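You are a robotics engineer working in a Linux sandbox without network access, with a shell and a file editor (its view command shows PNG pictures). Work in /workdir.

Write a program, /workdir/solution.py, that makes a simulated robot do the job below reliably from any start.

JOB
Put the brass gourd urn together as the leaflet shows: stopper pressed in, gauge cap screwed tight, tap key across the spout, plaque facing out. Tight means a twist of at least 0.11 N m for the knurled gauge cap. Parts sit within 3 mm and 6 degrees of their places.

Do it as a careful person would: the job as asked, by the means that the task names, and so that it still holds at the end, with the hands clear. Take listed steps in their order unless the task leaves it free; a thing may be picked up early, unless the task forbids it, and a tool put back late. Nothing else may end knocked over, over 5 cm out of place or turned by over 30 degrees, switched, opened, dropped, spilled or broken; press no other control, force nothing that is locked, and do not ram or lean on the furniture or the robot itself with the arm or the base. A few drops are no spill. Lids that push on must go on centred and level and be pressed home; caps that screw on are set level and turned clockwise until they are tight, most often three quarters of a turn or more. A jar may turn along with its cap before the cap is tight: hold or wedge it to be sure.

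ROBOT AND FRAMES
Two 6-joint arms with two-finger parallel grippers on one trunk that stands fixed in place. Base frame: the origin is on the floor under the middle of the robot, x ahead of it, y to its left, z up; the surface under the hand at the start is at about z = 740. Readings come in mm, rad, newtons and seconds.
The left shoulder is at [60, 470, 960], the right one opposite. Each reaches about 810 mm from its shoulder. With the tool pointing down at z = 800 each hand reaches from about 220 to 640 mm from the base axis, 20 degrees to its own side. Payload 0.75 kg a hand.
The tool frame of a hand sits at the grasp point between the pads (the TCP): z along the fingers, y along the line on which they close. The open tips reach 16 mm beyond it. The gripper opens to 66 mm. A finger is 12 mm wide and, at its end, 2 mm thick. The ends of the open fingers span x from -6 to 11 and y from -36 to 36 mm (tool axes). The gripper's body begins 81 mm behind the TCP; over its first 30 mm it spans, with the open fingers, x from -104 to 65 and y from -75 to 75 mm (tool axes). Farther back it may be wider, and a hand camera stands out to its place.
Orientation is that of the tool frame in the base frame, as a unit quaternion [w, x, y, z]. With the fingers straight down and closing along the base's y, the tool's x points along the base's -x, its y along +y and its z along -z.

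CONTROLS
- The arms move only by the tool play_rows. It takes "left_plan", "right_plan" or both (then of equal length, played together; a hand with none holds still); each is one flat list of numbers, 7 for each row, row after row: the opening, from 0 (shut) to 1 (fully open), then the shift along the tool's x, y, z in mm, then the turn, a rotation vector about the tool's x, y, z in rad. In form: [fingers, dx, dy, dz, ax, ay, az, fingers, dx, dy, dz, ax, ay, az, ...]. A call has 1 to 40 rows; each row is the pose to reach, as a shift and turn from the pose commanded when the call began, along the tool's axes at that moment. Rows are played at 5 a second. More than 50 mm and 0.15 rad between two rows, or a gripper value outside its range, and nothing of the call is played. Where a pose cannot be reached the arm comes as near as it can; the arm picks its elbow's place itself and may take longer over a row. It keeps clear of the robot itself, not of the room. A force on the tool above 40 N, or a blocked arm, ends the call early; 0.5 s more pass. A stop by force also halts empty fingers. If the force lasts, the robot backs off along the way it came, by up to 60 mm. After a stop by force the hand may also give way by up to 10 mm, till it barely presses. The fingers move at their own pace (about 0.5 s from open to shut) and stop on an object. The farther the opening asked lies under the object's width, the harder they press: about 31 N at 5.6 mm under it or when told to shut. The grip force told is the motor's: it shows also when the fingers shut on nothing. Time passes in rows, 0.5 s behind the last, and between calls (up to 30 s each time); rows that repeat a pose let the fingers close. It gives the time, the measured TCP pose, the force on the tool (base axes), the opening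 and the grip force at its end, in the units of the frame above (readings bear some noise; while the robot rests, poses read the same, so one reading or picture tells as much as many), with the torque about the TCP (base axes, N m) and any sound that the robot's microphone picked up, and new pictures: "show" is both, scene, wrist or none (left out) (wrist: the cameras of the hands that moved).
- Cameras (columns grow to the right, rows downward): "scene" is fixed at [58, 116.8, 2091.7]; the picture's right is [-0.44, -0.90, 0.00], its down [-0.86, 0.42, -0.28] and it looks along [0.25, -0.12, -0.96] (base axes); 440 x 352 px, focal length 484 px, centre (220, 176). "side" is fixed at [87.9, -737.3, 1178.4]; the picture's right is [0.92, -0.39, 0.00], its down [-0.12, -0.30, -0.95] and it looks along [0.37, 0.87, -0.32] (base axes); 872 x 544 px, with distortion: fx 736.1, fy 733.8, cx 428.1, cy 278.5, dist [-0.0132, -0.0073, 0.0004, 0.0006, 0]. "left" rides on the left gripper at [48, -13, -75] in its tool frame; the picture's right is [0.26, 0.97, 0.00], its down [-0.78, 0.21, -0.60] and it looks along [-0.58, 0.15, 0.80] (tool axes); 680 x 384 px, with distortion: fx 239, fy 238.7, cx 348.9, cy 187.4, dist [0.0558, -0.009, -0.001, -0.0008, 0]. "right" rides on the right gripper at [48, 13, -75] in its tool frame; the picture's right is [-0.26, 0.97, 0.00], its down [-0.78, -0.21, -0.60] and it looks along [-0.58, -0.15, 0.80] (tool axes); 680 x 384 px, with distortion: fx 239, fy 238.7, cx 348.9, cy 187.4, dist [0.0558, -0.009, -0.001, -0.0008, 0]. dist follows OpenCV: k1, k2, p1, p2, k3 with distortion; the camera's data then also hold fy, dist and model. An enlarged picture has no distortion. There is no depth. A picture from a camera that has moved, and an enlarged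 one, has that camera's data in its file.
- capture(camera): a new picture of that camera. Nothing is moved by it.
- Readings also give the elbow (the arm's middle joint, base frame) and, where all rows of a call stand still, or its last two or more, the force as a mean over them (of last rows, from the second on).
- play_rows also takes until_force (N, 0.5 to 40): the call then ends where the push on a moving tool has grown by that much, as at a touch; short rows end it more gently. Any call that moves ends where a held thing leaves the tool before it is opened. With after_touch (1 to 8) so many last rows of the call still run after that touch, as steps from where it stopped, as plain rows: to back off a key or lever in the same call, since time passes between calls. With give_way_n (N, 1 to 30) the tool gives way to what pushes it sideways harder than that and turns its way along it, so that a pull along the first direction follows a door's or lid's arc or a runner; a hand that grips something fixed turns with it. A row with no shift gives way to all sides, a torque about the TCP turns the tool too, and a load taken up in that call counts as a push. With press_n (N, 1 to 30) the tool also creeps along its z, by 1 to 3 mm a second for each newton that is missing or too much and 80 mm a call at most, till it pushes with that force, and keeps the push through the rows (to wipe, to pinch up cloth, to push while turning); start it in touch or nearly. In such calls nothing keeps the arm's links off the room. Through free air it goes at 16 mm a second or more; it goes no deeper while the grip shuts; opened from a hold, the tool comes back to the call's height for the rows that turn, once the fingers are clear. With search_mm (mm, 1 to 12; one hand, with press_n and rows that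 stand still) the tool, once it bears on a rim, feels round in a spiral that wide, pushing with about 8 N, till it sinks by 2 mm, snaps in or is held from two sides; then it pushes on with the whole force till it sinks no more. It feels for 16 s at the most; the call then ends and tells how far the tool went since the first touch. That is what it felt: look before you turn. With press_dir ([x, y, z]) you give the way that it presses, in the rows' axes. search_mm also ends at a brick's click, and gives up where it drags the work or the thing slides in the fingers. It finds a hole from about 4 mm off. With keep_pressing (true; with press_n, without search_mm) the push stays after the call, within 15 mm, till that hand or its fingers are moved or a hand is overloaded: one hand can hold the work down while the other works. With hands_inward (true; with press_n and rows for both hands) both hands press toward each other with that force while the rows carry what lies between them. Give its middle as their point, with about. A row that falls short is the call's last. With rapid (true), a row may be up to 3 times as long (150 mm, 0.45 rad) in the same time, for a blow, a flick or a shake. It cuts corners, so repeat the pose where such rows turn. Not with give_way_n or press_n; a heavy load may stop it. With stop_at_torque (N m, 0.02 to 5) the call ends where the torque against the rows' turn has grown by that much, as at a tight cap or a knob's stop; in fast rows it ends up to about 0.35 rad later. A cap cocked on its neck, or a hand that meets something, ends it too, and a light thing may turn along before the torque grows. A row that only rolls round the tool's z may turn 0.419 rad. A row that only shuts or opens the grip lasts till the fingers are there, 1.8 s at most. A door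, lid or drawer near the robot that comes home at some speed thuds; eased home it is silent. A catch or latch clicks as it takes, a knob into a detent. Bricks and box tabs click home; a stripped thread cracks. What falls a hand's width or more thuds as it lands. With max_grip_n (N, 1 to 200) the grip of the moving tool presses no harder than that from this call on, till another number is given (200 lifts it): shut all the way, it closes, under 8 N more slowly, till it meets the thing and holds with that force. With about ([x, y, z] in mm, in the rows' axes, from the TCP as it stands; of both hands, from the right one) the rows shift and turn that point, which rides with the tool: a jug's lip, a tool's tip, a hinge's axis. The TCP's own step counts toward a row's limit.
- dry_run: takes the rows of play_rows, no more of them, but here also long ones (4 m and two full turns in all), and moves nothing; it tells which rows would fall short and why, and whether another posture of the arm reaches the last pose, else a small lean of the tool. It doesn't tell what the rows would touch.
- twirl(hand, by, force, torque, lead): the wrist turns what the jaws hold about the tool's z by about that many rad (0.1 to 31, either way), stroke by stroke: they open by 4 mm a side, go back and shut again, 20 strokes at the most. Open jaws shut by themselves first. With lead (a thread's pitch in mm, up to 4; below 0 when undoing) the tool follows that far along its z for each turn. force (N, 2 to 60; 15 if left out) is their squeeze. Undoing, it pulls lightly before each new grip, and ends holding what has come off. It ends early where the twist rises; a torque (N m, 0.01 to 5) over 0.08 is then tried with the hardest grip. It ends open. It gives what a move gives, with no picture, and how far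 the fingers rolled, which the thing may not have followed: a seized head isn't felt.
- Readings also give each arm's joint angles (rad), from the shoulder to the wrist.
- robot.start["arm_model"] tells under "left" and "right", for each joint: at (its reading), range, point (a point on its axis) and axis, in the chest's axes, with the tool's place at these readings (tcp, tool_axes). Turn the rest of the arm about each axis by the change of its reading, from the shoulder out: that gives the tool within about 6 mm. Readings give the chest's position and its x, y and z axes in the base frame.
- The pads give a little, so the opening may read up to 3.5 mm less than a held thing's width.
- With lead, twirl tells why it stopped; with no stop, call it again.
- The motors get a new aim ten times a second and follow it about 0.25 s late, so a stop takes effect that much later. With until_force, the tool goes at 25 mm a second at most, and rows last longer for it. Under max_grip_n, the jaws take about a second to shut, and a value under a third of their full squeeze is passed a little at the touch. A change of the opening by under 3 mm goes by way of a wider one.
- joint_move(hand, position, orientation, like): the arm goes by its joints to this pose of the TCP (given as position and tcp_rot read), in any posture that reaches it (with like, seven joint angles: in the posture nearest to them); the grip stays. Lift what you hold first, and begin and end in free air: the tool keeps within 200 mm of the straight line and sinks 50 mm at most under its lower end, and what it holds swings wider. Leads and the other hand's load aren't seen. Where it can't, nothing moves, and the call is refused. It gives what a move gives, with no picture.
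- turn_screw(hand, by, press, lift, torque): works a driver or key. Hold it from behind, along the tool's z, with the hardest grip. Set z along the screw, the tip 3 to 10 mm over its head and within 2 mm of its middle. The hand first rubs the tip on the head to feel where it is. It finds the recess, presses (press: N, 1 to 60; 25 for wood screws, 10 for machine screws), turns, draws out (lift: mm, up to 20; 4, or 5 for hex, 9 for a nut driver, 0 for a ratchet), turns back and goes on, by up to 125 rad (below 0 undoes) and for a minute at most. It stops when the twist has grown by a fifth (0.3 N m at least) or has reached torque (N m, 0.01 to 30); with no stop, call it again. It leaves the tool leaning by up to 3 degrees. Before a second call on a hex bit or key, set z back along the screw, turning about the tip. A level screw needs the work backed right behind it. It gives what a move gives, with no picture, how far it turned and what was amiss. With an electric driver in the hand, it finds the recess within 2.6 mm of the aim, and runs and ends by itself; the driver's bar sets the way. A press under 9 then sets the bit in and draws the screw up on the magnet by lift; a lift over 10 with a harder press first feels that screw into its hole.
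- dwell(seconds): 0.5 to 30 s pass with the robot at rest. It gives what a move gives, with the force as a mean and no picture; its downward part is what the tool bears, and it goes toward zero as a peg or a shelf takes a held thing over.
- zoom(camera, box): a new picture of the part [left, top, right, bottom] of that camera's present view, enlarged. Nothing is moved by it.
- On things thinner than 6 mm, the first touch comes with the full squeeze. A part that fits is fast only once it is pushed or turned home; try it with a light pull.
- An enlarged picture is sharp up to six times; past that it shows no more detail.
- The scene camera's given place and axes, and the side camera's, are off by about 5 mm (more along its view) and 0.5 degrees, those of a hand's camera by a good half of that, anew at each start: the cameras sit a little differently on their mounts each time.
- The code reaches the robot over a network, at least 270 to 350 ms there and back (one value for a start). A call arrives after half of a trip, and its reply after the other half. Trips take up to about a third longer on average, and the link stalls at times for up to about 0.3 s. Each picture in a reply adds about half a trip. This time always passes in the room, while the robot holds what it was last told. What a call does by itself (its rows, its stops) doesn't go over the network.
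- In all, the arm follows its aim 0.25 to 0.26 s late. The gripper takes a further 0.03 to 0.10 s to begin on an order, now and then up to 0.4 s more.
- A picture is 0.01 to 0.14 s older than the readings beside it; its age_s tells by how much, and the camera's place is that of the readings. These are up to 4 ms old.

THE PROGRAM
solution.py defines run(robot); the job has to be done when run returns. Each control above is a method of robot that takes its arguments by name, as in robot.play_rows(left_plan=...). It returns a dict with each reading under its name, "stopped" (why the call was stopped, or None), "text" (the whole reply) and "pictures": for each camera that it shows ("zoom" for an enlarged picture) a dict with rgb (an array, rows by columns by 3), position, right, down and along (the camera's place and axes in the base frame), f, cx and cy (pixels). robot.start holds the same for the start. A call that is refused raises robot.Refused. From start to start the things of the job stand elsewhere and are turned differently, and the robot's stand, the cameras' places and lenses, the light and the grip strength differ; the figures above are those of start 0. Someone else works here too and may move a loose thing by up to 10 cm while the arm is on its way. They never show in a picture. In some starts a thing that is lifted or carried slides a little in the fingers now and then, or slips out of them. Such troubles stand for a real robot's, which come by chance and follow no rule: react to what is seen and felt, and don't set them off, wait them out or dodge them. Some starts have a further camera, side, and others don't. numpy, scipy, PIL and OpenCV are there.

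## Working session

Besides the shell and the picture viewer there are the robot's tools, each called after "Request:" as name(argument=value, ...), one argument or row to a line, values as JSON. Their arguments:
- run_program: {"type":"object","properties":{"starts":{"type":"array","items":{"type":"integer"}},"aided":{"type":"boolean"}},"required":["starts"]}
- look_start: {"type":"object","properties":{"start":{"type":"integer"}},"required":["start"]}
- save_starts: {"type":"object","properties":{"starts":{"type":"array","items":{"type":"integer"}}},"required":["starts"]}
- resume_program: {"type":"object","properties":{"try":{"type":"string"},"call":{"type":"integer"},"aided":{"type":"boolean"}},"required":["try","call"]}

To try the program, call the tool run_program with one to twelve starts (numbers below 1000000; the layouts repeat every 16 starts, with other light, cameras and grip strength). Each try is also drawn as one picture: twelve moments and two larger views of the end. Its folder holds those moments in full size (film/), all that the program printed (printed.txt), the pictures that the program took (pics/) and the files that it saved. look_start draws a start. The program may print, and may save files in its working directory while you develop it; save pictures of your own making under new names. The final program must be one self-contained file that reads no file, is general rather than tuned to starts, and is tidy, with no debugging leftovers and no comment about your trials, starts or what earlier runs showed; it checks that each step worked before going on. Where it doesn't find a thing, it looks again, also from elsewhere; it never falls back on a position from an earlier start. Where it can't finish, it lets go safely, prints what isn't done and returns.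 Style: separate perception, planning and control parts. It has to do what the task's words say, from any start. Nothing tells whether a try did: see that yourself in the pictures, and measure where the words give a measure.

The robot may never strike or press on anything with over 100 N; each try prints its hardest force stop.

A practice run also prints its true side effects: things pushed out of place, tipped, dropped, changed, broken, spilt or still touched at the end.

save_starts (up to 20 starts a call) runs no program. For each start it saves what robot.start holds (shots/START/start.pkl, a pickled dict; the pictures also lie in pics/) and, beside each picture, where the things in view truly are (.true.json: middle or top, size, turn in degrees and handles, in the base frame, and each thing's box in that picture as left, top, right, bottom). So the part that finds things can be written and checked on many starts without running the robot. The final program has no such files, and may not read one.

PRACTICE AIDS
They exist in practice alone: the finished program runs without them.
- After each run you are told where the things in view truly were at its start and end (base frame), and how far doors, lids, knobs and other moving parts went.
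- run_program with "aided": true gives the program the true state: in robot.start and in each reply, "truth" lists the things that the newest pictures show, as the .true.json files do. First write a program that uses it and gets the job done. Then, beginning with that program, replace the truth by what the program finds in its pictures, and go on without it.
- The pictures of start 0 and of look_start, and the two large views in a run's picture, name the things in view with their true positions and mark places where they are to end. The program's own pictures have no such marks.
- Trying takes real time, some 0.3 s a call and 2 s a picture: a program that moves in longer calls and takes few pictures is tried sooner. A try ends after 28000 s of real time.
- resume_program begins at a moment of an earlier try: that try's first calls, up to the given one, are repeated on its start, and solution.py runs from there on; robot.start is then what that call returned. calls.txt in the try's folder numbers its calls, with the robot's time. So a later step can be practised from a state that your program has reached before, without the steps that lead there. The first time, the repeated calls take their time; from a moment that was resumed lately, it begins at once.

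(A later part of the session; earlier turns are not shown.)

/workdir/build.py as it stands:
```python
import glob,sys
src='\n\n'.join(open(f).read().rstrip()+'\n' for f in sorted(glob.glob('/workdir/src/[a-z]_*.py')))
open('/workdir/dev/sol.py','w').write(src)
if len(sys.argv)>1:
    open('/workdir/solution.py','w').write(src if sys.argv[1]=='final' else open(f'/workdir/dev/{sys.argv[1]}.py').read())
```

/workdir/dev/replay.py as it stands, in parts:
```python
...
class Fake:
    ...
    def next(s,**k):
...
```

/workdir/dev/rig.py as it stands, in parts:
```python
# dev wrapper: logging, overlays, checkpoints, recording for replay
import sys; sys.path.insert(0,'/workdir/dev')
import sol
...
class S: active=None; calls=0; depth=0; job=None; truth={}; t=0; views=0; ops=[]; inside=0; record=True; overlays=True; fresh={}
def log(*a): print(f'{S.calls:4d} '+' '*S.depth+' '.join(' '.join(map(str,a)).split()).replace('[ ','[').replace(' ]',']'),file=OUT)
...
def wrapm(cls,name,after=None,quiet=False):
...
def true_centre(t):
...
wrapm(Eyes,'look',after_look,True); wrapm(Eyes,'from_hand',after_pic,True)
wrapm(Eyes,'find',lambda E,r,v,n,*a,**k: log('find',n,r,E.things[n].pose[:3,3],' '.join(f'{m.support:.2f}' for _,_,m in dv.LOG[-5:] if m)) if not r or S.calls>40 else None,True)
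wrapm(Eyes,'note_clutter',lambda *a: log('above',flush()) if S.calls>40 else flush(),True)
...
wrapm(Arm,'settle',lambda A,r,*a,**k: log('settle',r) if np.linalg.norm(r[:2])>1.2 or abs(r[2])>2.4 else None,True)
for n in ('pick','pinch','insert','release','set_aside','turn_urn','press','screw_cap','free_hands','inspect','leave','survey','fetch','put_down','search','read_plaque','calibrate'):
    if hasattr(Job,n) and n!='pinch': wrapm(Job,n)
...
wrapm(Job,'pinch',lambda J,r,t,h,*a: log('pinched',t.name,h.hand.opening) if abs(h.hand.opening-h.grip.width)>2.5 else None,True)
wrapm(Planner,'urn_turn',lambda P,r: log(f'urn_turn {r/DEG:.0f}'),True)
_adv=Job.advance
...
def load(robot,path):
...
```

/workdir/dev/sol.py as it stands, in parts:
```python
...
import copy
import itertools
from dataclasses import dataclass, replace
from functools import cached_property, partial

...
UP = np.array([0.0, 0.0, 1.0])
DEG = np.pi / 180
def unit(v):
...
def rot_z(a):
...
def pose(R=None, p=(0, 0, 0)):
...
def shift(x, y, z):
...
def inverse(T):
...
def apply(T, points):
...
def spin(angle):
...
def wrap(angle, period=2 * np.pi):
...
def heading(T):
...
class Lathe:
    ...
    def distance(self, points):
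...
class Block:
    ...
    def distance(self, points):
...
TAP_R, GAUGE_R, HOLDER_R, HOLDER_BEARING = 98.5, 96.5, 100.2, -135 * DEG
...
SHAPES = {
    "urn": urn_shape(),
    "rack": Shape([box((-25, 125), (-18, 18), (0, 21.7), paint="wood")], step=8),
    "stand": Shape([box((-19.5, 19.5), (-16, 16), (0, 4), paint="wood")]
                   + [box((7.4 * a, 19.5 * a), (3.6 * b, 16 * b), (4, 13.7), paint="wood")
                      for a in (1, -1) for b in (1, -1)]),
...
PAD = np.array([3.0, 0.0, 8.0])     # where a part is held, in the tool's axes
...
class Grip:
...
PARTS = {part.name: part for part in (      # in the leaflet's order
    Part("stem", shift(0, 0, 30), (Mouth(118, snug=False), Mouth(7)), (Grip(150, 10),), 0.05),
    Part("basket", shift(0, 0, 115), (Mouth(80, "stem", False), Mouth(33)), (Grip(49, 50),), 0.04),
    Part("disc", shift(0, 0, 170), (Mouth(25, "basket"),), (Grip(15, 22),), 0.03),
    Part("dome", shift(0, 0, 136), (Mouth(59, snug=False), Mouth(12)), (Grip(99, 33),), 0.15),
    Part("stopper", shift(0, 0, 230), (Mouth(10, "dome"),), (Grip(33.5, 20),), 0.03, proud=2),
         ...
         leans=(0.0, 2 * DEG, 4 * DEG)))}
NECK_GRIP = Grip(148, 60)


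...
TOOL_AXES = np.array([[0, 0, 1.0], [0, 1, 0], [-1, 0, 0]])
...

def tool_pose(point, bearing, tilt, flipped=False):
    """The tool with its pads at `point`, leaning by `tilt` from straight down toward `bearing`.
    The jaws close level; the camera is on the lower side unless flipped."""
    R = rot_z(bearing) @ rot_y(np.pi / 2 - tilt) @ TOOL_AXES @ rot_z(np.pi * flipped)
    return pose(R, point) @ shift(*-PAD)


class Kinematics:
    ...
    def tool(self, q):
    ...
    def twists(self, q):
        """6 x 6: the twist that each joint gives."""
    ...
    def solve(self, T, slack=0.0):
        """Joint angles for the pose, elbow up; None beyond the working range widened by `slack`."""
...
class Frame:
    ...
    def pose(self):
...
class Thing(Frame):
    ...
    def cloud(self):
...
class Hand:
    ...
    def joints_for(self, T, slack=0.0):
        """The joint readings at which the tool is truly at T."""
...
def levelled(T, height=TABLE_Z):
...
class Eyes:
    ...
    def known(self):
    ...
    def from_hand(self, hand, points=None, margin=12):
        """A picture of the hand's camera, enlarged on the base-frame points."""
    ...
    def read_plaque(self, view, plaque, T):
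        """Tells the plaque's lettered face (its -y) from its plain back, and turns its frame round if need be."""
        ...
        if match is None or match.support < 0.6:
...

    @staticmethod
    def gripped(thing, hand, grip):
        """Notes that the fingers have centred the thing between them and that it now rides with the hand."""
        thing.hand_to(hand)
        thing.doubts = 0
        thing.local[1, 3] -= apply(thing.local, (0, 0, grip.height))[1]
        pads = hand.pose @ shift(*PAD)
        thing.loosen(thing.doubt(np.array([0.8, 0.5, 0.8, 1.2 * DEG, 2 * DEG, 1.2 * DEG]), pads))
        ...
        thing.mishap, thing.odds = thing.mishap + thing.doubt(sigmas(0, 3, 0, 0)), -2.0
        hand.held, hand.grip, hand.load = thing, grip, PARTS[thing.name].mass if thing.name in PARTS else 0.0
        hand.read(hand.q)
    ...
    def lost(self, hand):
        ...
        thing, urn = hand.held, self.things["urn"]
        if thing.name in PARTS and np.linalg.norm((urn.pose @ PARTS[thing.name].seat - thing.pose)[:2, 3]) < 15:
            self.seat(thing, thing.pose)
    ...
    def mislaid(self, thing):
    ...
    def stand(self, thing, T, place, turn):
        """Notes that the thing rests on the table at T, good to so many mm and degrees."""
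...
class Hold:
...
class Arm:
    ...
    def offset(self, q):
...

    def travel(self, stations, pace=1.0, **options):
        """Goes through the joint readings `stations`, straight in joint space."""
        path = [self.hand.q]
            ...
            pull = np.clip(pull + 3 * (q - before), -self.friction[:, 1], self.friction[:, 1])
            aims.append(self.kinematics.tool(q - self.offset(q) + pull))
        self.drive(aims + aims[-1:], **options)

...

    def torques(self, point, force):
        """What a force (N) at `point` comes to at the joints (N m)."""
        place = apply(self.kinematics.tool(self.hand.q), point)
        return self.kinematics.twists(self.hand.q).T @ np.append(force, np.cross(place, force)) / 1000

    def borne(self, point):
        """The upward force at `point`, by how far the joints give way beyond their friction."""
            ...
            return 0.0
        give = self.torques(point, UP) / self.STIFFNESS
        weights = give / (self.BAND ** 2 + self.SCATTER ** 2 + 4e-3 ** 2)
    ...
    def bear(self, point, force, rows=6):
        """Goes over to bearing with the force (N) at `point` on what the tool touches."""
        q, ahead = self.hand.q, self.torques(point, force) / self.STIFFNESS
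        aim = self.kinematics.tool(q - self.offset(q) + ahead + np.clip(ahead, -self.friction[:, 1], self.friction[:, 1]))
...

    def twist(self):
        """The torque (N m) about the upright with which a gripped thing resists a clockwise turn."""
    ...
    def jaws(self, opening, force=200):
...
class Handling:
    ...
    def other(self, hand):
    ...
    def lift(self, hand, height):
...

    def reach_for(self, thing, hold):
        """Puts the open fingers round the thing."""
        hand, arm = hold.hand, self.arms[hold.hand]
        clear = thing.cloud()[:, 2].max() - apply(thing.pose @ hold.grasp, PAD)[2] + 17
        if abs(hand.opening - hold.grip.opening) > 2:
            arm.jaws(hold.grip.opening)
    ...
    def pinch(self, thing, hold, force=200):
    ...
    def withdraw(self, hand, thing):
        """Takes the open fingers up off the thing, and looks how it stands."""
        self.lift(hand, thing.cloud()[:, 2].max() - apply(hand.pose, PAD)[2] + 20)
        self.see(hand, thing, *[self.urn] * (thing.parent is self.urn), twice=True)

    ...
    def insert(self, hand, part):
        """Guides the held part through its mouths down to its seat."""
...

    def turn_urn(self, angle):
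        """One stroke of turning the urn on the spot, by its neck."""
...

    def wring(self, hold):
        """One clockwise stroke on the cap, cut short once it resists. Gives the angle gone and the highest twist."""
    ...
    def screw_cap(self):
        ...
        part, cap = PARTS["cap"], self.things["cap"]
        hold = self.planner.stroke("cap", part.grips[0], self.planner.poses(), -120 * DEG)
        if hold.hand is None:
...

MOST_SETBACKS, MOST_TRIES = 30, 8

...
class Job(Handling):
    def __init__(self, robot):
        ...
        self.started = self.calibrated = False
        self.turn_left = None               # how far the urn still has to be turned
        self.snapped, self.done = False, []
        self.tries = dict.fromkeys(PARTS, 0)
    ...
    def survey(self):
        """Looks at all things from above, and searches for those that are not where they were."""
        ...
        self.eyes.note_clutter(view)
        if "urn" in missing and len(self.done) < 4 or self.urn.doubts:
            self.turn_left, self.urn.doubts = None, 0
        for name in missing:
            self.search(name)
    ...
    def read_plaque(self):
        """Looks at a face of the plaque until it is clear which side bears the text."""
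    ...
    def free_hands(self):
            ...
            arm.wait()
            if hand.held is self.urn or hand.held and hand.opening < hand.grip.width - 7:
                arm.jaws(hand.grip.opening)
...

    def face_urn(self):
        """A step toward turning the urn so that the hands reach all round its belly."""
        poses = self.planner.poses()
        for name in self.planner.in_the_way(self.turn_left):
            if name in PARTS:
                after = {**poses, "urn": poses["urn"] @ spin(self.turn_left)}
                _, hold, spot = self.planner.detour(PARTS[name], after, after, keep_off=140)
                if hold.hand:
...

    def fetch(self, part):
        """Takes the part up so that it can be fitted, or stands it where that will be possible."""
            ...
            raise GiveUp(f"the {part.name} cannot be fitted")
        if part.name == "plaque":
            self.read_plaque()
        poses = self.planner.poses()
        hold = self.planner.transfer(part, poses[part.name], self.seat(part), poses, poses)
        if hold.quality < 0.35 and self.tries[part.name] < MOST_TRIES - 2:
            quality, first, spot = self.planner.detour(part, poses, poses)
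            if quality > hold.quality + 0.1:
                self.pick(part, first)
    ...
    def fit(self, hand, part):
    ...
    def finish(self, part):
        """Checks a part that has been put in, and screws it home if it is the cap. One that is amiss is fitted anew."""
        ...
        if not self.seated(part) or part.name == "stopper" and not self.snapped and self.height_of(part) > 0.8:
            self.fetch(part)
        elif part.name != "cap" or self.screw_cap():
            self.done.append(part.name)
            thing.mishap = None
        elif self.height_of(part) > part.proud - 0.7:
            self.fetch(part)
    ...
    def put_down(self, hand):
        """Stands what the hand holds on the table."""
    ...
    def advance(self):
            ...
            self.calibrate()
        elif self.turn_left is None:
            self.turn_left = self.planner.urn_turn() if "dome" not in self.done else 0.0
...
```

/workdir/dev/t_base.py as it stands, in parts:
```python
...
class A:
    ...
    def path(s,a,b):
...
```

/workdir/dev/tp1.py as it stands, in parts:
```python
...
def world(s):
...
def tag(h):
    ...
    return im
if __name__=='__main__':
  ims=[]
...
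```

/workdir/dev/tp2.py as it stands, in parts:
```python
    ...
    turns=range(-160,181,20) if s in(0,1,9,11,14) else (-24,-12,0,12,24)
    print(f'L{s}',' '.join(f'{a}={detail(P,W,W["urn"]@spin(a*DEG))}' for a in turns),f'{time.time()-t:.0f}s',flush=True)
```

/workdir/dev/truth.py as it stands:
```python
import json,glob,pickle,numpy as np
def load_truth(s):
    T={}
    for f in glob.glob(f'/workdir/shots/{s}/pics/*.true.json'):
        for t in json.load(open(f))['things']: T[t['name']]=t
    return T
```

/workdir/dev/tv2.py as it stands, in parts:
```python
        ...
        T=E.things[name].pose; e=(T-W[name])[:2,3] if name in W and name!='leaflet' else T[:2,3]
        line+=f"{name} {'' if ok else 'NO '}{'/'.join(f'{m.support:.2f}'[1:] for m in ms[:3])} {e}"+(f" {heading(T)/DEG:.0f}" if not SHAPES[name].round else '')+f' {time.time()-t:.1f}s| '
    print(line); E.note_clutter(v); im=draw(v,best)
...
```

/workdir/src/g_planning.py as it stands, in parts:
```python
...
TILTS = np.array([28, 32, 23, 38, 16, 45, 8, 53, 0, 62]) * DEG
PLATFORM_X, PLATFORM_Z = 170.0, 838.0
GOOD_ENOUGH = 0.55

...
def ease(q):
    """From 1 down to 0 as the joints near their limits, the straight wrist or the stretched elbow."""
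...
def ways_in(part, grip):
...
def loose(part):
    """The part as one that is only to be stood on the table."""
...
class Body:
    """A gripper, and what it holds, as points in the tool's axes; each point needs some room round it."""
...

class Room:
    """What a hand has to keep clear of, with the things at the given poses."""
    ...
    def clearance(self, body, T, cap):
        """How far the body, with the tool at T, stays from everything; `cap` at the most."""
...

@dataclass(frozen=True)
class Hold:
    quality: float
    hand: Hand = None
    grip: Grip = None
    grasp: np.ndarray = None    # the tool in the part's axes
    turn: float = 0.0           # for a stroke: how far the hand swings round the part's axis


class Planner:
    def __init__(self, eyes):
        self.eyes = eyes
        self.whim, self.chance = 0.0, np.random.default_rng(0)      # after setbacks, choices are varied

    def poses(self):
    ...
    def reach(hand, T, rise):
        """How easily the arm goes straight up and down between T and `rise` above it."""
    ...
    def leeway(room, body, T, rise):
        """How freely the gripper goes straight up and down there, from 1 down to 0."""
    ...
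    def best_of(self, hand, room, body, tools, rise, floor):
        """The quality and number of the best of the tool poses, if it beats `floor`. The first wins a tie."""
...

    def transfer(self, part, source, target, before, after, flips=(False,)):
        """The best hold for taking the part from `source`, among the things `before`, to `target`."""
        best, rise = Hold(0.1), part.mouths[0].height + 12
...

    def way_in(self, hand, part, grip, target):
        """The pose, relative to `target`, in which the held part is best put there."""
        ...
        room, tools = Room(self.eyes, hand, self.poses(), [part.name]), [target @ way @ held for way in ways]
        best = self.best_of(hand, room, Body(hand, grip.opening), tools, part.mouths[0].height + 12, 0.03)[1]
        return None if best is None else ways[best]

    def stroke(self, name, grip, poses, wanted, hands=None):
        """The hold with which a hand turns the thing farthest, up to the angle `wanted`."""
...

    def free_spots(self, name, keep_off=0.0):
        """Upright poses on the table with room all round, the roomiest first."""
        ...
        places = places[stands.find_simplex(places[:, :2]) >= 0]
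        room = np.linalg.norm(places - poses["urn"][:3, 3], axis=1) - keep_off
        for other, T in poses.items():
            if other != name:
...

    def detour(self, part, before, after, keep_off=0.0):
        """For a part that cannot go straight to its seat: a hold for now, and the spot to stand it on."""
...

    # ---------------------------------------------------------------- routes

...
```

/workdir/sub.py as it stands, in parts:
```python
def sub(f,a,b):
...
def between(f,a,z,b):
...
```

```bash
cd /workdir && cat > /tmp/ed.py <<'E'
import sys; sys.path.insert(0,'/workdir')
from sub import *
sub('h','''    def travel(self, stations, pace=1.0, **options):
        """Goes through the joint readings `stations`, straight in joint space."""''','''    def travel(self, stations, pace=1.0, force=np.zeros(3), **options):
        """Goes through the joint readings `stations`, straight in joint space, with a force (N) at the pads."""''')
sub('h','''            aims.append(self.kinematics.tool(q - self.offset(q) + pull))
''','''            aims.append(self.kinematics.tool(q - self.offset(q) + pull + self.torques(PAD, force, q) / self.STIFFNESS))
''')
sub('h','''    def torques(self, point, force):
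        """What a force (N) at `point` comes to at the joints (N m)."""
        place = apply(self.kinematics.tool(self.hand.q), point)
        return self.kinematics.twists(self.hand.q).T @ np.append(force, np.cross(place, force)) / 1000
''','''    def torques(self, point, force, q):
        """What a force (N) at `point` comes to at the joints (N m)."""
        place = apply(self.kinematics.tool(q), point)
        return self.kinematics.twists(q).T @ np.append(force, np.cross(place, force)) / 1000

    def level_stiffness(self):
        """The level force at the pads (N) for each mm that they are held back along x and y."""
        levers = np.array([self.torques(PAD, way, self.hand.q) for way in np.eye(3)[:2]])
        return np.linalg.inv(1000 * levers / self.STIFFNESS @ levers.T)
''')
sub('h','give = self.torques(point, UP) / self.STIFFNESS','give = self.torques(point, UP, q) / self.STIFFNESS')
sub('h','q, ahead = self.hand.q, self.torques(point, force) / self.STIFFNESS','q, ahead = self.hand.q, self.torques(point, force, self.hand.q) / self.STIFFNESS')
sub('i','''        clear = thing.cloud()[:, 2].max() - apply(thing.pose @ hold.grasp, PAD)[2] + 17
''','''        clear = self.overhang(thing, thing.pose @ hold.grasp) + 17
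''')
sub('i','''        self.lift(hand, thing.cloud()[:, 2].max() - apply(hand.pose, PAD)[2] + 20)
''','''        self.lift(hand, self.overhang(thing, hand.pose) + 20)
''')
sub('i','''    def reach_for(self, thing, hold):''','''    @staticmethod
    def overhang(thing, T):
        """How far the thing rises above the pads of a tool at T."""
        off = thing.cloud() - apply(T, PAD)
        return off[np.hypot(off[:, 0], off[:, 1]) < 26, 2].max(initial=0)

    def reach_for(self, thing, hold):''')
E
python /tmp/ed.py
cat > dev/t_turn.py <<'E'
import sys; sys.path.insert(0,'/workdir/dev')
import rig
from rig import *
def run(robot):
    job=load(robot,'/workdir/runs/037_start0/state_30.pkl'); urn=job.urn; P=job.planner
    L,R=job.eyes.hands['left'],job.eyes.hands['right']
    def stroke(hand,place,grip,tilt,bear,total,learn):
        arm=job.arms[hand]
        hold=Hold(1.0,hand,grip,place@tool_pose((0,0,grip.height),bear,tilt))
        job.reach_for(urn,hold); job.pinch(urn,hold)
        def show(tag):
            job.eyes.from_hand(job.other(hand),urn.cloud()); t=S.truth['urn']; T=hand.pose
            log(tag,apply(T,PAD),hand.opening,f'b{np.arctan2(T[1,2],T[0,2])/DEG:.0f} t{np.arccos(-T[2,2])/DEG:.0f}','F',np.round(arm.reply[hand.name+'_ft_force']),'urn',true_centre(t),t['yaw'])
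        show('pinched'); T0=hand.pose.copy(); axis=urn.pose[:3,3]; F=np.zeros(3); n=int(abs(total)/(14*DEG))+1
        for a in list(np.linspace(0,total,n+1)[1:])+[total]:
            T=shift(*axis)@spin(a)@shift(*-axis)@T0; q=hand.joints_for(T,slack=.15)
            if q is None: log('no reach'); break
            arm.travel([q],.5,force=F,touching=True)
            miss=apply(T,PAD)-apply(hand.pose,PAD); show(f'a{a/DEG:.0f} F{F} miss{miss}')
            F=rot_z(total/n)@(F+learn*np.append(arm.level_stiffness()@miss[:2],0)); F*=min(1,12/max(np.linalg.norm(F),1e-6))
        arm.bear(PAD,np.zeros(3)); show('relaxed'); arm.jaws(grip.opening); show('open'); job.lift(hand,35); show('end')
        job.eyes.mislaid(urn); job.survey()
    stroke(L,shift(0,-TAP_R,0),Grip(58,25),30*DEG,np.pi/2+20*DEG,55*DEG,0.6)
    stroke(R,shift(GAUGE_R,0,0),Grip(109,27),30*DEG,np.pi,-55*DEG,0.6)
E
python build.py t_turn
```

```text
(no output)
```

Request:
resume_program(
  try="037_start0",
  call=30,
  aided=true,
)

```text
start 0: the program ran to its end; ended at 176 s after 91 calls; force stops 0; side effects: none; picture: runs/039_start0/film.png
truly, at the start (base frame, mm): brass gourd urn middle [478.0, 39.0, 814.0], turned 176.0 degrees; riser stem middle [555.0, 247.0, 822.0], turned 122.0 degrees; herb basket middle [420.0, 219.0, 767.0], turned 10.0 degrees; spreader disc middle [318.0, 227.0, 748.0], turned 139.0 degrees; brass dome middle [481.0, -155.0, 792.0], turned -34.0 degrees; tap key middle [284.0, -75.0, 767.0], turned -90.0 degrees; sight tube middle [284.0, -175.0, 789.0], turned 90.0 degrees; red tea plaque middle [284.0, 110.0, 766.0], turned -90.0 degrees; brass stopper middle [371.0, -169.0, 759.0], turned 67.0 degrees; knurled gauge cap middle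 [316.0, -16.0, 758.0], turned 158.0 degrees; yellow packet middle [324.0, 355.0, 749.0], turned -86.0 degrees; green packet middle [409.0, 355.0, 749.0], turned -90.0 degrees; blue packet middle [494.0, 355.0, 749.0], turned -94.0 degrees; gourd urn leaflet middle [731.0, 87.0, 873.0], turned -82.0 degrees; orange tin middle [579.0, 360.0, 749.0], turned -90.0 degrees; red gift box right front ear middle [339.0, 454.0, 741.0], turned to -0.0 degrees (shut 90.0, open 0.0)
truly, at the end (base frame, mm): brass gourd urn middle [452.0, 61.0, 814.0], turned 177.0 degrees; riser stem middle [555.0, 247.0, 822.0], turned 122.0 degrees; herb basket middle [420.0, 219.0, 767.0], turned 10.0 degrees; spreader disc middle [318.0, 227.0, 748.0], turned 139.0 degrees; brass dome middle [481.0, -155.0, 792.0], turned -34.0 degrees; tap key middle [284.0, -75.0, 767.0], turned -90.0 degrees; sight tube middle [284.0, -175.0, 789.0], turned 90.0 degrees; red tea plaque middle [284.0, 110.0, 766.0], turned -90.0 degrees; brass stopper middle [371.0, -169.0, 759.0], turned 67.0 degrees; knurled gauge cap middle [316.0, -16.0, 758.0], turned 158.0 degrees; yellow packet middle [324.0, 355.0, 749.0], turned -86.0 degrees; red gift box right front ear middle [339.0, 454.0, 741.0], turned to -0.0 degrees (shut 90.0, open 0.0); green packet middle [409.0, 355.0, 749.0], turned -90.0 degrees; red gift box inner wall middle [285.0, 580.0, 741.0], turned to -0.0 degrees (shut 90.0, open 0.0); red gift box right side middle [434.0, 454.0, 741.0], turned to 0.0 degrees (shut 90.0, open 0.0); red gift box wall top middle [312.0, 580.0, 741.0], turned to -0.0 degrees (shut 90.0, open 0.0)
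truly, parts that move: red gift box right front ear turns from 90 (shut) to 0 (open) degrees: -0 at the start, -0 to -0 on the way, -0 at the end; red gift box inner wall turns from 90 (shut) to 0 (open) degrees: -0 at the start, -0 to -0 on the way, -0 at the end; red gift box right side turns from 90 (shut) to 0 (open) degrees: 0 at the start, 0 to 0 on the way, 0 at the end; red gift box wall top turns from 90 (shut) to 0 (open) degrees: -0 at the start, -0 to -0 on the way, -0 at the end; red gift box right back ear turns from 90 (shut) to 0 (open) degrees: 0 at the start, 0 to 0 on the way, 0 at the end
```

```bash
cd /workdir && cut -c1-190 runs/039_start0/log.txt | grep -v 'look\|OTHER'
```

```text
  37 settle [-1.1 -1.2 1.3]
  44 pinched [491.7 112.4 799.3] 23.8 b-72 t31 F [-2. 1. 4.] urn [482.5 10.1 740.] 176.0
  46 a14 F[0. 0. 0.] miss[-7.4 -4.9 0.4] [475.4 115.6 798.9] 24.1 b-56 t31 F [10. -6. -4.] urn [477. 13.9 740.] -177.0
  48 a28 F[-1. -0.2 0.] miss[-11.1 -12.3 0.6] [456.5 115.7 798.7] 24.5 b-42 t30 F [9. 2. -3.] urn [471.8 15.3 740.] -169.0
  50 a41 F[-1.6 -1.7 0.] miss[-9.9 -16.2 0.3] [435. 107. 799.] 24.5 b-27 t30 F [6. 8. -1.] urn [466.4 10.2 740.] -161.0
  52 a55 F[-0.7 -4.1 0.] miss[-5.1 -6.6 0.8] [413.5 80.5 798.5] 24.5 b-16 t30 F [-3. 17. 6.] urn [463.3 -7.1 740.] -149.0
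  54 a55 F[0.3 -4.9 0.] miss[-4.7 -5.9 0.4] [413.1 79.8 798.9] 24.5 b-16 t30 F [-4. 18. 1.] urn [463.6 -6.7 740.] -148.0
  56 relaxed [412.3 79.3 798.8] 24.5 b-16 t30 F [-0. 0. -2.] urn [462.6 -7.7 740.] -148.0
  58 open [412.2 79.3 798.8] 40.3 b-16 t30 F [-1. 0. -1.] urn [462.6 -7.7 740.] -148.0
  60 end [413.2 79.8 834.1] 40.3 b-15 t29 F [1. 0. -4.] urn [462.6 -7.7 740.] -148.0
  60 survey
  75  find urn True [467.3 -5.5 740.] 0.62 0.86 0.88 0.85 0.72
  75  above leaflet.78 dome.84 rack.91 stand.81 basket.78 disc.86 stem.82 stopper.66 cap.62 key.86 tube.88 plaque.85 urn.72
  90 pinched [385.3 -57.8 848.2] 25.6 b34 t30 F [-2. -4. 2.] urn [462.6 -7.7 740.] -148.0
  92 a-14 F[0. 0. 0.] miss[-11.3 16.8 0.6] [386.6 -53.5 847.6] 26.6 b16 t30 F [-6. -18. 6.] urn [462.3 -6.1 740.] -149.0
  94 a-28 F[0.8 2.4 0.] miss[-4.8 6.4 1.2] [375.2 -20.3 847.] 26.6 b5 t31 F [-6. -16. 4.] urn [458. 7.9 740.] -162.0
  96 a-41 F[1.6 3.2 0.] miss[2.7 -2.4 1.1] [368.5 11.8 847.1] 26.6 b-7 t31 F [-6. -14. -0.] urn [455.9 21.5 740.] -173.0
  98 a-55 F[2.3 2.4 0.] miss[8. -5.3 0.5] [369.5 37.2 847.7] 26.6 b-20 t31 F [-9. -14. -1.] urn [457. 32.2 740.] 177.0
 100 a-55 F[3. 1.2 0.] miss[6.3 -4.8 1.7] [371.3 36.7 846.5] 24.8 b-21 t31 F [-12. -8. -1.] urn [457. 32.2 740.] 177.0
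 102 relaxed [371. 36.3 846.3] 24.8 b-20 t32 F [-3. -8. -1.] urn [457. 32.2 740.] 177.0
 104 open [371.6 35.9 846.6] 42.8 b-20 t32 F [1. 3. -1.] urn [457. 32.2 740.] 177.0
 106 end [371.1 34.9 881.2] 42.8 b-22 t32 F [-2. -4. -2.] urn [457. 32.2 740.] 177.0
 106 survey
 121  find urn True [461.3 35.2 740.] 0.60 0.86 0.85 0.84 0.73
 121  above leaflet.76 dome.86 rack.91 stand.81 basket.77 disc.85 stem.83 stopper.67 cap.60 key.86 tube.85 plaque.84 urn.73
```

```bash
cd /workdir && cat > /tmp/ed.py <<'E'
import sys; sys.path.insert(0,'/workdir')
from sub import *
sub('a','import itertools\n','import heapq\nimport itertools\n')
sub('b','NECK_GRIP = Grip(148, 60)\n','''

@dataclass(frozen=True)
class Crank:
    """A fitting by which the urn can be towed."""
    bearing: float
    radius: float
    grip: Grip


INWARD = tuple(np.pi + np.array([0, 20, -20, 40, -40]) * DEG)
CRANKS = (Crank(-np.pi / 2, TAP_R, Grip(59, 25, INWARD)), Crank(0, GAUGE_R, Grip(109, 27, INWARD)),
          Crank(0, GAUGE_R, Grip(55, 21, INWARD)), Crank(-np.pi / 2, 124, Grip(51, 10, INWARD[:1])))
''')
sub('f','hand.held, hand.grip, hand.load = thing, grip, PARTS[thing.name].mass if thing.name in PARTS else 0.0','hand.held, hand.grip, hand.load = thing, grip, PARTS[thing.name].mass')
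sub('f','if thing.name in PARTS and np.linalg.norm((urn.pose','if np.linalg.norm((urn.pose')
sub('g','def transfer(self, part, source, target, before, after, flips=(False,)):','def transfer(self, part, source, target, poses, floor=0.1):')
between('g','''        """The best hold for taking the part from `source`''','    def way_in','''        """The best hold for taking the part from `source` to `target` among things at the `poses`, if above `floor`."""
        best, rise = Hold(floor), part.mouths[0].height + 12
        for hand in self.eyes.hands.values():
            room = Room(self.eyes, hand, poses, [part.name])
            for grip, tilt in itertools.product(part.grips, TILTS):
                merit = 1 - abs(tilt - 28 * DEG) * 0.5 - self.whim * self.chance.random()
                if merit <= best.quality:
                    continue
                body, floor = bare_hand(hand, grip.opening), best.quality / merit
                grasps = [tool_pose((0, 0, grip.height), bearing, tilt) for bearing in grip.bearings]
                tools = [target @ way @ grasps[0] for way in ways_in(part, grip)]
                put, way = self.best_of(hand, room, body, tools, rise, floor)
                if way is not None:
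                    take, way = self.best_of(hand, room, body, [source @ G for G in grasps], 40, floor)
                if way is not None:
                    best = Hold(merit * min(put, take), hand, grip, grasps[way])
        return best if best.hand else Hold(0.0)

''')
sub('g','''class Room:''','''@lru_cache(maxsize=None)
def bare_hand(hand, opening):
    return Body(hand, opening)


class Room:''')
sub('a','cached_property, partial','cached_property, lru_cache, partial')
sub('g','room, Body(hand, grip.opening), tools','room, bare_hand(hand, grip.opening), tools')
between('g','    def stroke(self','    def free_spots','''    def stroke(self, poses):
        """The hold with which a hand turns the cap farthest clockwise, by a third of a turn at the most."""
        best, grip, step = Hold(0.0), PARTS["cap"].grips[0], -10 * DEG
        bearings = np.arange(36) * step - heading(poses["cap"])
        for hand in self.eyes.hands.values():
            room, body = Room(self.eyes, hand, poses, ["cap"]), bare_hand(hand, grip.opening)
            for tilt in TILTS[[0, 3, 4, 5]]:
                grasps = [tool_pose((0, 0, grip.height), bearing, tilt) for bearing in bearings]
                worth = np.array([self.reach(hand, poses["cap"] @ G, 25) for G in grasps])
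                for k in np.flatnonzero(worth > WORKABLE):
                    worth[k] = min(worth[k], self.leeway(room, body, poses["cap"] @ grasps[k], 25))
                for first, count in itertools.product(range(36), range(1, 13)):
                    least = np.roll(worth, -first)[:count + 1].min()
                    if least > WORKABLE and count * (1 + 0.3 * least) / 10 > best.quality:
                        best = Hold(count * (1 + 0.3 * least) / 10, hand, grip, grasps[first], count * step)
        return best

    # ---------------------------------------------------------------- free places

''')
sub('g','GOOD_ENOUGH = 0.55','WORKABLE, EASY = 0.35, 0.6      # qualities of a hold')
sub('g','def free_spots(self, name, keep_off=0.0):','def free_spots(self, name):')
sub('g','''        room = np.linalg.norm(places - poses["urn"][:3, 3], axis=1) - keep_off
''','''        room = np.full(len(places), np.inf)
''')
between('g','    def detour(','    # ---------------------------------------------------------------- routes','''    def detour(self, part):
        """For a part that cannot go straight to its seat: the quality of a way round, a hold for now,
        and the spot to stand it on."""
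        poses, best = self.poses(), (0.1, Hold(0.0), None)
        for spot in self.free_spots(part.name):
            for T in [spot] if SHAPES[part.name].round else [spot @ spin(k * np.pi / 4) for k in range(8)]:
                later = self.transfer(part, T, poses["urn"] @ part.seat, poses, best[0])
                first = self.transfer(loose(part), poses[part.name], T, poses, best[0]) if later.hand else later
                if first.hand:
                    best = min(later.quality, first.quality), first, T
                if best[0] > 0.7:
                    return best
        return best

''')
open('/workdir/src/g_planning.py','a').write('''

class Towing(Planner):
    """Plans how to shift and turn the urn where the hands do not reach all that is to be done.
    Pulled by a fitting, the urn follows like a trailer whose axle lies behind its middle."""

    TRAIL, MOST_SHIFT = 52.0, 65.0
    TURNS = np.array([0, 15, -15, 30, -30, 45, -45, 60, -60, 75, -75, 90, -90]) * DEG

    def __init__(self, eyes):
        super().__init__(eyes)
        self.urn, self.home = eyes.things["urn"], None

    def poses_with(self, urn):
        """The poses of all things if the urn, with what is in it, stood so."""
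        return {thing.name: urn @ thing.local if thing.parent is self.urn else urn if thing is self.urn else thing.pose
                for thing in self.eyes.known()}

    def workability(self, urn, parts, floor):
        """How well the hardest of the parts can be fitted if the urn stands so; 0 if not above `floor`."""
        least = 1.0
        for count, part in reversed(list(enumerate(parts))):
            poses = {**self.poses_with(urn), **{earlier.name: urn @ earlier.seat for earlier in parts[:count]}}
            source, seat = poses[part.name], urn @ part.seat
            put = self.transfer(part, seat, seat, poses, floor).quality
            direct = put and self.transfer(part, source, seat, poses, floor).quality
            if put and direct < min(EASY, least):
                direct = max(direct, 0.8 * min(put, self.transfer(loose(part), source, source, poses, floor).quality))
            least = min(least, direct)
            if part.name == "cap" and least > floor:
                least = min(least, self.stroke({**poses, "cap": seat}).quality)
            if least <= floor:
                return 0.0
        return least

    def moved(self, urn, crank, before, turn, after):
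        """The urn's pose once the crank has drawn it outward, swung it round and drawn it again."""
        axle = spin(crank.bearing) @ shift(-self.TRAIL, 0, 0)
        return urn @ axle @ shift(before, 0, 0) @ spin(turn) @ shift(after, 0, 0) @ inverse(axle)

    def path(self, urn, crank, *legs):
        stations, done = [urn], np.zeros(3)
        for leg, step in zip(np.diag(legs), (20, 7.5 * DEG, 20)):
            count = round(abs(leg.sum()) / step)
            stations += [self.moved(urn, crank, *done + leg * k / count) for k in range(1, count + 1)]
            done += leg
        return stations

    def crank_holds(self, urn, crank):
        """The holds that can be taken on the crank without touching a part in the urn, the best first."""
        poses, grip, holds = self.poses_with(urn), crank.grip, []
        for hand in self.eyes.hands.values():
            room, fitted = Room(self.eyes, hand, poses), Room(self.eyes, hand, poses, ["urn"])
            for tilt, bearing in itertools.product(np.array([28, 42, 15, 56]) * DEG, grip.bearings):
                grasp = spin(crank.bearing) @ tool_pose((crank.radius, 0, grip.height), bearing, tilt)
                worth = self.reach(hand, urn @ grasp, 60)
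                if worth > WORKABLE and fitted.clearance(bare_hand(hand, grip.width), urn @ grasp, 3) >= 2:
                    worth = min(worth, self.leeway(room, bare_hand(hand, grip.opening), urn @ grasp, 60))
                    holds += [Hold(worth - 0.1 * self.chance.random(), hand, grip, grasp)] * (worth > WORKABLE)
        return sorted(holds, key=lambda hold: -hold.quality)

    def hold_for(self, path, holds):
        """The first of the holds with which the urn can be taken along the path, touching nothing; or None."""
        holds = [hold for hold in holds if self.reach(hold.hand, path[-1] @ hold.grasp, 60) > 0.3
                 and all(ease(hold.hand.kinematics.solve(T @ hold.grasp)) > 0.3 for T in path)]
        if not holds:
            return None
        around_ = {thing.name: thing.pose for thing in self.eyes.known() if self.urn not in (thing, thing.parent)}
        points = np.vstack([self.eyes.clutter] + [apply(T, SHAPES[name].cloud) for name, T in around_.items()])
        points = points[np.linalg.norm((points - path[0][:3, 3])[:, :2], axis=1) < 260]
        needed = np.minimum(self.urn.shape.distance(apply(inverse(path[0]), points), 14), 14) - 1
        if any(np.any(self.urn.shape.distance(apply(inverse(T), points), 14) < needed) for T in path[::-1]):
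            return None
        for hold in holds[:6]:
            room, body = Room(self.eyes, hold.hand, around_), bare_hand(hold.hand, hold.grip.opening)
            if all(room.clearance(body, T @ hold.grasp, 10) >= 10 for T in path[1:]):
                return hold
        return None

    def plan(self, parts):
        """The hold and the urn's path for the first of the tows that make the parts easy to fit at the least effort.
        None if they can be fitted as it stands, or if no tow helps."""
        start = levelled(self.urn.pose)
        self.home = start[:3, 3] if self.home is None else self.home
        best, chosen = self.workability(start, parts, 0.1), None
        queue, visited, tickets = [], set(), itertools.count()

        def cell(T):
            return tuple(np.round(np.append((T - start)[:2, 3] / 35, wrap(heading(T) - heading(start)) / (15 * DEG))))

        def branch(urn, effort, first):
            visited.add(cell(urn))
            for crank in CRANKS:
                holds = self.crank_holds(urn, crank)
                for legs in itertools.product((0, 40, -40), self.TURNS, (0, 40, -40)) if holds else ():
                    end = self.moved(urn, crank, *legs)
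                    away = np.linalg.norm(end[:3, 3] - self.home)
                    if cell(end) not in visited and away < max(self.MOST_SHIFT, np.linalg.norm(start[:3, 3] - self.home)):
                        more = effort + 120 + np.abs(legs) @ (0.7, 100, 0.7)
                        heapq.heappush(queue, (more + away, next(tickets), more, cell(end), urn, crank, legs, holds, first))

        if best < WORKABLE:
            branch(start, 0, None)
        while queue and best < EASY and len(visited) < 250:
            effort, place, urn, crank, legs, holds, first = heapq.heappop(queue)[2:]
            path = None if place in visited else self.path(urn, crank, *legs)
            hold = path and self.hold_for(path, holds)
            if hold:
                worth = self.workability(path[-1], parts, max(best + 0.06, 0.2))
                if worth:
                    best, chosen = worth, first or (hold, path)
                branch(path[-1], effort, first or (hold, path))
        return chosen
''')
between('h','    def level_stiffness','    def borne','')
sub('h','''    def twist(self):''','''    def haul(self, poses):
        """Takes the tool through the poses against a drag, pulling the harder the more it falls behind."""
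        pull, last = 0.0, np.zeros(3)
        for A, B in zip(poses, poses[1:]):
            way, q = unit(apply(B, PAD) - apply(A, PAD)), self.hand.joints_for(B, slack=0.3)
            pull, last = pull if way @ last > 0.7 else 2.0, way
            for _ in range(5 if q is not None else 0):
                self.travel([q], 0.6, pull * way, touching=True)
                behind = (apply(B, PAD) - apply(self.hand.pose, PAD)) @ way
                give = 1000 * np.sum(self.torques(PAD, way, q) ** 2 / self.STIFFNESS)
                pull = np.clip(pull + 0.7 * behind / give, 0, 14)
                if behind < 8:
                    break
            else:
                break
        self.bear(PAD, np.zeros(3))

    def twist(self):''')
between('i','    def turn_urn(','    def wring','''    def tow(self, hold, path):
        """Takes the urn along the path by one of its fittings. It has to be searched for afterwards."""
        hand = hold.hand
        self.reach_for(self.urn, hold)
        self.pinch(self.urn, hold)
        try:
            self.arms[hand].haul([T @ inverse(path[0]) @ hand.pose for T in path])
        finally:
            self.eyes.stand(self.urn, levelled(hand.pose @ inverse(hold.grasp)), 8, 8)
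            self.urn.doubts = 2
        self.arms[hand].jaws(hold.grip.opening)
        self.lift(hand, self.overhang(self.urn, hand.pose) + 25)

''')
sub('i','self.planner.stroke("cap", part.grips[0], self.planner.poses(), -120 * DEG)','self.planner.stroke(self.planner.poses())')
sub('j','MOST_SETBACKS, MOST_TRIES = 30, 8','MOST_SETBACKS, MOST_TRIES, MOST_TOWS = 30, 8, 10')
sub('j','''        self.turn_left = None               # how far the urn still has to be turned
''','''        self.towing, self.tows, self.urn_placed = Towing(self.eyes), 0, False
''')
sub('j','''        if "urn" in missing and len(self.done) < 4 or self.urn.doubts:
            self.turn_left, self.urn.doubts = None, 0
''','''        self.urn_placed, self.urn.doubts = False, 0
''')
sub('j','if hand.held is self.urn or hand.held and hand.opening','if hand.held and hand.opening')
between('j','    def face_urn(','    def fetch','''    def place_urn(self, part):
        """Tows the urn if the hands cannot fit the part as it stands. Those round its belly are judged together."""
        parts = list(PARTS.values())[len(self.done):] if part.seat[:2, 3].any() else [part]
        if PARTS["plaque"] in parts:
            self.read_plaque()
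        tow = self.towing.plan(parts) if self.tows < MOST_TOWS else None
        self.urn_placed = tow is None
        if tow:
            self.tows += 1
            self.tow(*tow)
            self.survey()

''')
sub('j','''        if part.name == "plaque":
            self.read_plaque()
        poses = self.planner.poses()
        hold = self.planner.transfer(part, poses[part.name], self.seat(part), poses, poses)
        if hold.quality < 0.35 and self.tries[part.name] < MOST_TRIES - 2:
            quality, first, spot = self.planner.detour(part, poses, poses)
''','''        poses = self.planner.poses()
        hold = self.planner.transfer(part, poses[part.name], self.seat(part), poses)
        if hold.quality < WORKABLE and self.tries[part.name] < MOST_TRIES - 2:
            quality, first, spot = self.planner.detour(part)
''')
sub('j','''            self.done.append(part.name)
            thing.mishap = None
''','''            self.done.append(part.name)
            thing.mishap, self.urn_placed = None, False
''')
between('j','        elif self.turn_left is None:','        else:\n            self.fetch(part)\n\n    def leave','''        elif holder and self.planner.way_in(holder, part, holder.grip, self.seat(part)) is None:
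            self.put_down(holder)
        elif holder:
            self.fit(holder, part)
        elif not self.urn_placed:
            self.place_urn(part)
        elif self.things[part.name].parent is self.urn:
            self.finish(part)
''')
sub('b','''@dataclass(frozen=True)
class Part:''','''@dataclass(frozen=True, eq=False)
class Part:''')
sub('c','def tool_pose(point, bearing, tilt, flipped=False):','def tool_pose(point, bearing, tilt):')
sub('c','The jaws close level; the camera is on the lower side unless flipped.','The jaws close level, and the camera is on the lower side.')
sub('c',' @ TOOL_AXES @ rot_z(np.pi * flipped)',' @ TOOL_AXES')
sub('/workdir/dev/rig.py',"'turn_urn',","'tow',")
sub('/workdir/dev/rig.py',"wrapm(Planner,'urn_turn',lambda P,r: log(f'urn_turn {r/DEG:.0f}'),True)","wrapm(Towing,'plan',lambda P,r,*a: r and log(f'tow plan turn {wrap(heading(r[1][-1])-heading(r[1][0]))/DEG:.0f} to',r[1][-1][:2,3],f'{heading(r[1][-1])/DEG:.0f}',r[0].grip.height),True)")
sub('/workdir/dev/rig.py',"E.things[n].pose[:3,3],'","E.things[n].pose[:3,3],f'{heading(E.things[n].pose)/DEG:.0f}','")
E
python /tmp/ed.py && python build.py t_run && cat > dev/tp4.py <<'E'
from tp1 import *
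def sim(s,verbose=True):
    E,W=world(s); P=Planner(E); T=Towing(E); t=time.time(); out=[]; urn=E.things['urn']; parts=list(PARTS.values())
    for k,part in enumerate(parts):
        group=parts[k:] if part.seat[:2,3].any() else [part]
        for _ in range(5):
            t1=time.time(); r=T.plan(group)
            if not r: break
            h,path=r; out.append(f'[TOW {tag(h)} z{h.grip.height} {wrap(heading(path[-1])-heading(path[0]))/DEG:.0f} n{len(path)} {path[-1][:2,3]-T.home[:2]} {time.time()-t1:.0f}s]')
            urn.put(E.table,path[-1],np.zeros(6))
        poses=P.poses(); h=P.transfer(part,poses[part.name],urn.pose@part.seat,poses); txt=tag(h)
        if h.quality<WORKABLE:
            q,f,spot=P.detour(part); txt+=f'(relay {q:.2f})'
        out.append(txt); E.things[part.name].put(urn,urn.pose@part.seat,np.zeros(6))
        if part.name=='cap':
            st=P.stroke(P.poses()); out.append(f'{st.turn/DEG:.0f}')
            urn.put(E.table,urn.pose@spin(-12*DEG),np.zeros(6))
    print(f'L{s}',*out,f'{time.time()-t:.0f}s',flush=True)
if __name__=='__main__':
    for s in map(int,sys.argv[1:]): sim(s)
E
cd dev && (OMP_NUM_THREADS=1 timeout 550 python tp4.py 0 1 2 3 4 5 6 7 > /tmp/a.txt 2>&1 & OMP_NUM_THREADS=1 timeout 550 python tp4.py 8 9 10 11 12 13 15 14 > /tmp/b.txt 2>&1; wait); cat /tmp/a.txt /tmp/b.txt
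```

```text
Traceback (most recent call last):
  File "/workdir/dev/tp4.py", line 20, in <module>
    for s in map(int,sys.argv[1:]): sim(s)
                                    ~~~^^^
  File "/workdir/dev/tp4.py", line 7, in sim
    t1=time.time(); r=T.plan(group)
                      ~~~~~~^^^^^^^
  File "/workdir/dev/sol.py", line 1703, in plan
    branch(start, 0, None)
    ~~~~~~^^^^^^^^^^^^^^^^
  File "/workdir/dev/sol.py", line 1694, in branch
    holds = self.crank_holds(urn, crank)
  File "/workdir/dev/sol.py", line 1659, in crank_holds
    holds += [Hold(worth - 0.1 * self.chance.random(), hand, grip, grasp)] * (worth > WORKABLE)
             ~~~~~~~~~~~~~~~~~~~~~~~~~~~~~~~~~~~~~~~~~~~~~~~~~~~~~~~~~~~~~~^~~~~~~~~~~~~~~~~~~~
TypeError: can't multiply sequence by non-int of type 'numpy.bool'
Traceback (most recent call last):
  File "/workdir/dev/tp4.py", line 20, in <module>
    for s in map(int,sys.argv[1:]): sim(s)
                                    ~~~^^^
  File "/workdir/dev/tp4.py", line 7, in sim
    t1=time.time(); r=T.plan(group)
                      ~~~~~~^^^^^^^
  File "/workdir/dev/sol.py", line 1703, in plan
    branch(start, 0, None)
    ~~~~~~^^^^^^^^^^^^^^^^
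  File "/workdir/dev/sol.py", line 1694, in branch
    holds = self.crank_holds(urn, crank)
  File "/workdir/dev/sol.py", line 1659, in crank_holds
    holds += [Hold(worth - 0.1 * self.chance.random(), hand, grip, grasp)] * (worth > WORKABLE)
             ~~~~~~~~~~~~~~~~~~~~~~~~~~~~~~~~~~~~~~~~~~~~~~~~~~~~~~~~~~~~~~^~~~~~~~~~~~~~~~~~~~
TypeError: can't multiply sequence by non-int of type 'numpy.bool'
```

```bash
cd /workdir && cat > /tmp/ed.py <<'E'
import sys; sys.path.insert(0,'/workdir')
from sub import *
sub('g','''                    holds += [Hold(worth - 0.1 * self.chance.random(), hand, grip, grasp)] * (worth > WORKABLE)
''','''                    if worth > WORKABLE:
                        holds.append(Hold(worth - 0.1 * self.chance.random(), hand, grip, grasp))
''')
E
python /tmp/ed.py && python build.py t_run; cd dev && (OMP_NUM_THREADS=1 timeout 550 python tp4.py 0 1 2 3 4 5 6 7 > /tmp/a.txt 2>&1 & OMP_NUM_THREADS=1 timeout 550 python tp4.py 8 9 10 11 12 13 15 14 > /tmp/b.txt 2>&1; wait); cat /tmp/a.txt /tmp/b.txt
```

```text
L0 l.92/t32 l1.00/t28 l.96/t28 r.91/t38 r.91/t38 [TOW l.97/t56 z59 30 n5 [-26.4  -5.1] 7s] l.82/t28 r1.00/t28 l1.00/t28 -120 l.42/t28 11s
L1 l.93/t32 l1.00/t28 l.96/t28 r.78/t53 l.97/t32 [TOW r.92/t28 z51 -45 n9 [-36.8 -24.8] 29s] r.87/t23 r1.00/t28 r.97/t32 -50 l1.00/t28 34s
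L2 l.97/t32 l1.00/t28 l.96/t28 r.85/t45 l1.00/t28 r1.00/t28 r1.00/t28 r1.00/t28 -50 l.50/t53 5s
L3 r1.00/t28 l.91/t38 l.87/t38 r1.00/t28 r1.00/t28 r1.00/t28 r1.00/t28 r1.00/t28 -120 l.54/t28 6s
L8 l.91/t38 l.97/t32 l.96/t28 r1.00/t28 r1.00/t28 r1.00/t28 r1.00/t28 r1.00/t28 -100 [TOW r.90/t56 z55 15 n3 [13.5  1.1] 1s] l.65/t28 7s
L9 l.97/t28 l1.00/t28 l.96/t28 l.60/t45 l1.00/t28 [TOW l.98/t42 z59 15 n3 [-13.1  -3.6] 2s] l1.00/t28 l1.00/t28 l1.00/t28 -100 [TOW l.90/t56 z55 15 n3 [ -8.8 -16.5] 1s] l.66/t28 6s
L10 r.81/t45 r1.00/t28 r.96/t28 r1.00/t28 r.71/t38 r1.00/t28 r1.00/t28 r1.00/t28 -120 l.58/t28 5s
L11 l.91/t38 l.97/t28 l.96/t28 r.97/t32 r.97/t32 [TOW l.99/t42 z59 30 n5 [-26.  -7.] 6s] l.76/t23 r1.00/t28 r1.00/t28 -120 l.65/t28 11s
L12 l1.00/t28 l1.00/t28 l.96/t28 NONE(relay 0.32) r.54/t62 [TOW r.93/t42 z109 -15 n3 [-13.5   1.1] 2s] l1.00/t28 l1.00/t28 r.98/t28 -100 l.92/t28 7s
L13 l.97/t32 l1.00/t28 l.96/t28 r.97/t32 r.38/t53 [TOW r1.00/t42 z59 30 n5 [  5.6 -26.3] 7s] r1.00/t28 r1.00/t28 r1.00/t28 -80 l.70/t28 11s
L15 l.97/t32 l1.00/t28 l.96/t28 r.70/t62 l.77/t38 [TOW r1.00/t56 z109 -15 n3 [-13.4   2. ] 2s] l1.00/t28 r1.00/t28 r1.00/t28 -120 l1.00/t28 7s
L14 l1.00/t28 l1.00/t28 l.96/t28 r.92/t32 r.96/t32 [TOW l.98/t28 z109 75 n11 [-49.5 -39.4] 58s] [TOW l.99/t56 z59 15 n5 [-53.4   0.9] 8s] l.82/t28 r1.00/t28 r1.00/t28 -120 [TOW l.54/t42 z55 30 n7 [-12.2 -33.5] 4s] l1.00/t28 77s
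```

```bash
cd /workdir/dev && cat > /tmp/t.py <<'E'
import sys; sys.path.insert(0,'/workdir/dev')
from tp1 import *
E,W=world(4); P=Planner(E); T=Towing(E); urn=E.things['urn']; parts=list(PARTS.values())
for n,X in W.items(): print(n,X[:2,3],round(heading(X)/DEG))
for p in parts[:5]: E.things[p.name].put(urn,urn.pose@p.seat,np.zeros(6))
cap=PARTS['cap']
for dx,dy in ((0,0),(-30,0),(-60,0),(0,40),(0,-40),(0,65),(0,-65),(-40,40),(-40,-40)):
    U=shift(dx,dy,0)@urn.pose; poses=T.poses_with(U); t=time.time()
    print(dx,dy,'take',tag(T.transfer(loose(cap),poses['cap'],poses['cap'],poses)),'direct',tag(T.transfer(cap,poses['cap'],U@cap.seat,poses)),f'{time.time()-t:.1f}s')
poses={k:v for k,v in T.poses_with(shift(-300,0,0)@urn.pose).items() if k in('cap','leaflet')}
print('alone',tag(T.transfer(loose(cap),poses['cap'],poses['cap'],poses)))
poses={'cap':poses['cap']}
print('no leaflet',tag(T.transfer(loose(cap),poses['cap'],poses['cap'],poses)))
E
OMP_NUM_THREADS=1 timeout 300 python /tmp/t.py; (OMP_NUM_THREADS=1 timeout 200 python tp4.py 5 6 7)
```

```text
urn [464.5  25.5] -90
stem [462. 178.] 3
basket [561. 230.] 95
disc [336. 189.] -150
dome [ 583. -169.] 76
key [284. -75.] -90
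tube [ 284. -175.] 90
plaque [284. 110.] -90
stopper [ 429. -194.] -31
cap [626.  10.] -47
rack [284. -75.] -90
stand [284. 110.] -90
leaflet [664.  60.] 0
0 0 take NONE direct NONE 0.3s
-30 0 take NONE direct NONE 0.4s
-60 0 take NONE direct NONE 0.4s
0 40 take NONE direct NONE 0.4s
0 -40 take NONE direct NONE 0.4s
0 65 take NONE direct NONE 0.4s
0 -65 take NONE direct NONE 0.3s
-40 40 take NONE direct NONE 0.4s
-40 -40 take NONE direct NONE 0.4s
alone NONE
no leaflet NONE
L5 l.81/t45 l.85/t45 l.87/t38 r.89/t38 r.91/t38 r1.00/t28 r1.00/t28 r1.00/t28 -90 l.58/t28 4s
L6 l.97/t32 l1.00/t28 l.96/t28 r.78/t53 r.78/t53 r1.00/t28 r1.00/t28 r1.00/t28 -60 [TOW l.94/t42 z51 15 n3 [  2.7 -13.3] 1s] l.78/t53 6s
L7 l.78/t53 l.85/t45 r.86/t38 r.80/t45 r.82/t45 r.89/t38 r1.00/t28 r1.00/t28 -100 l.94/t28 3s
```

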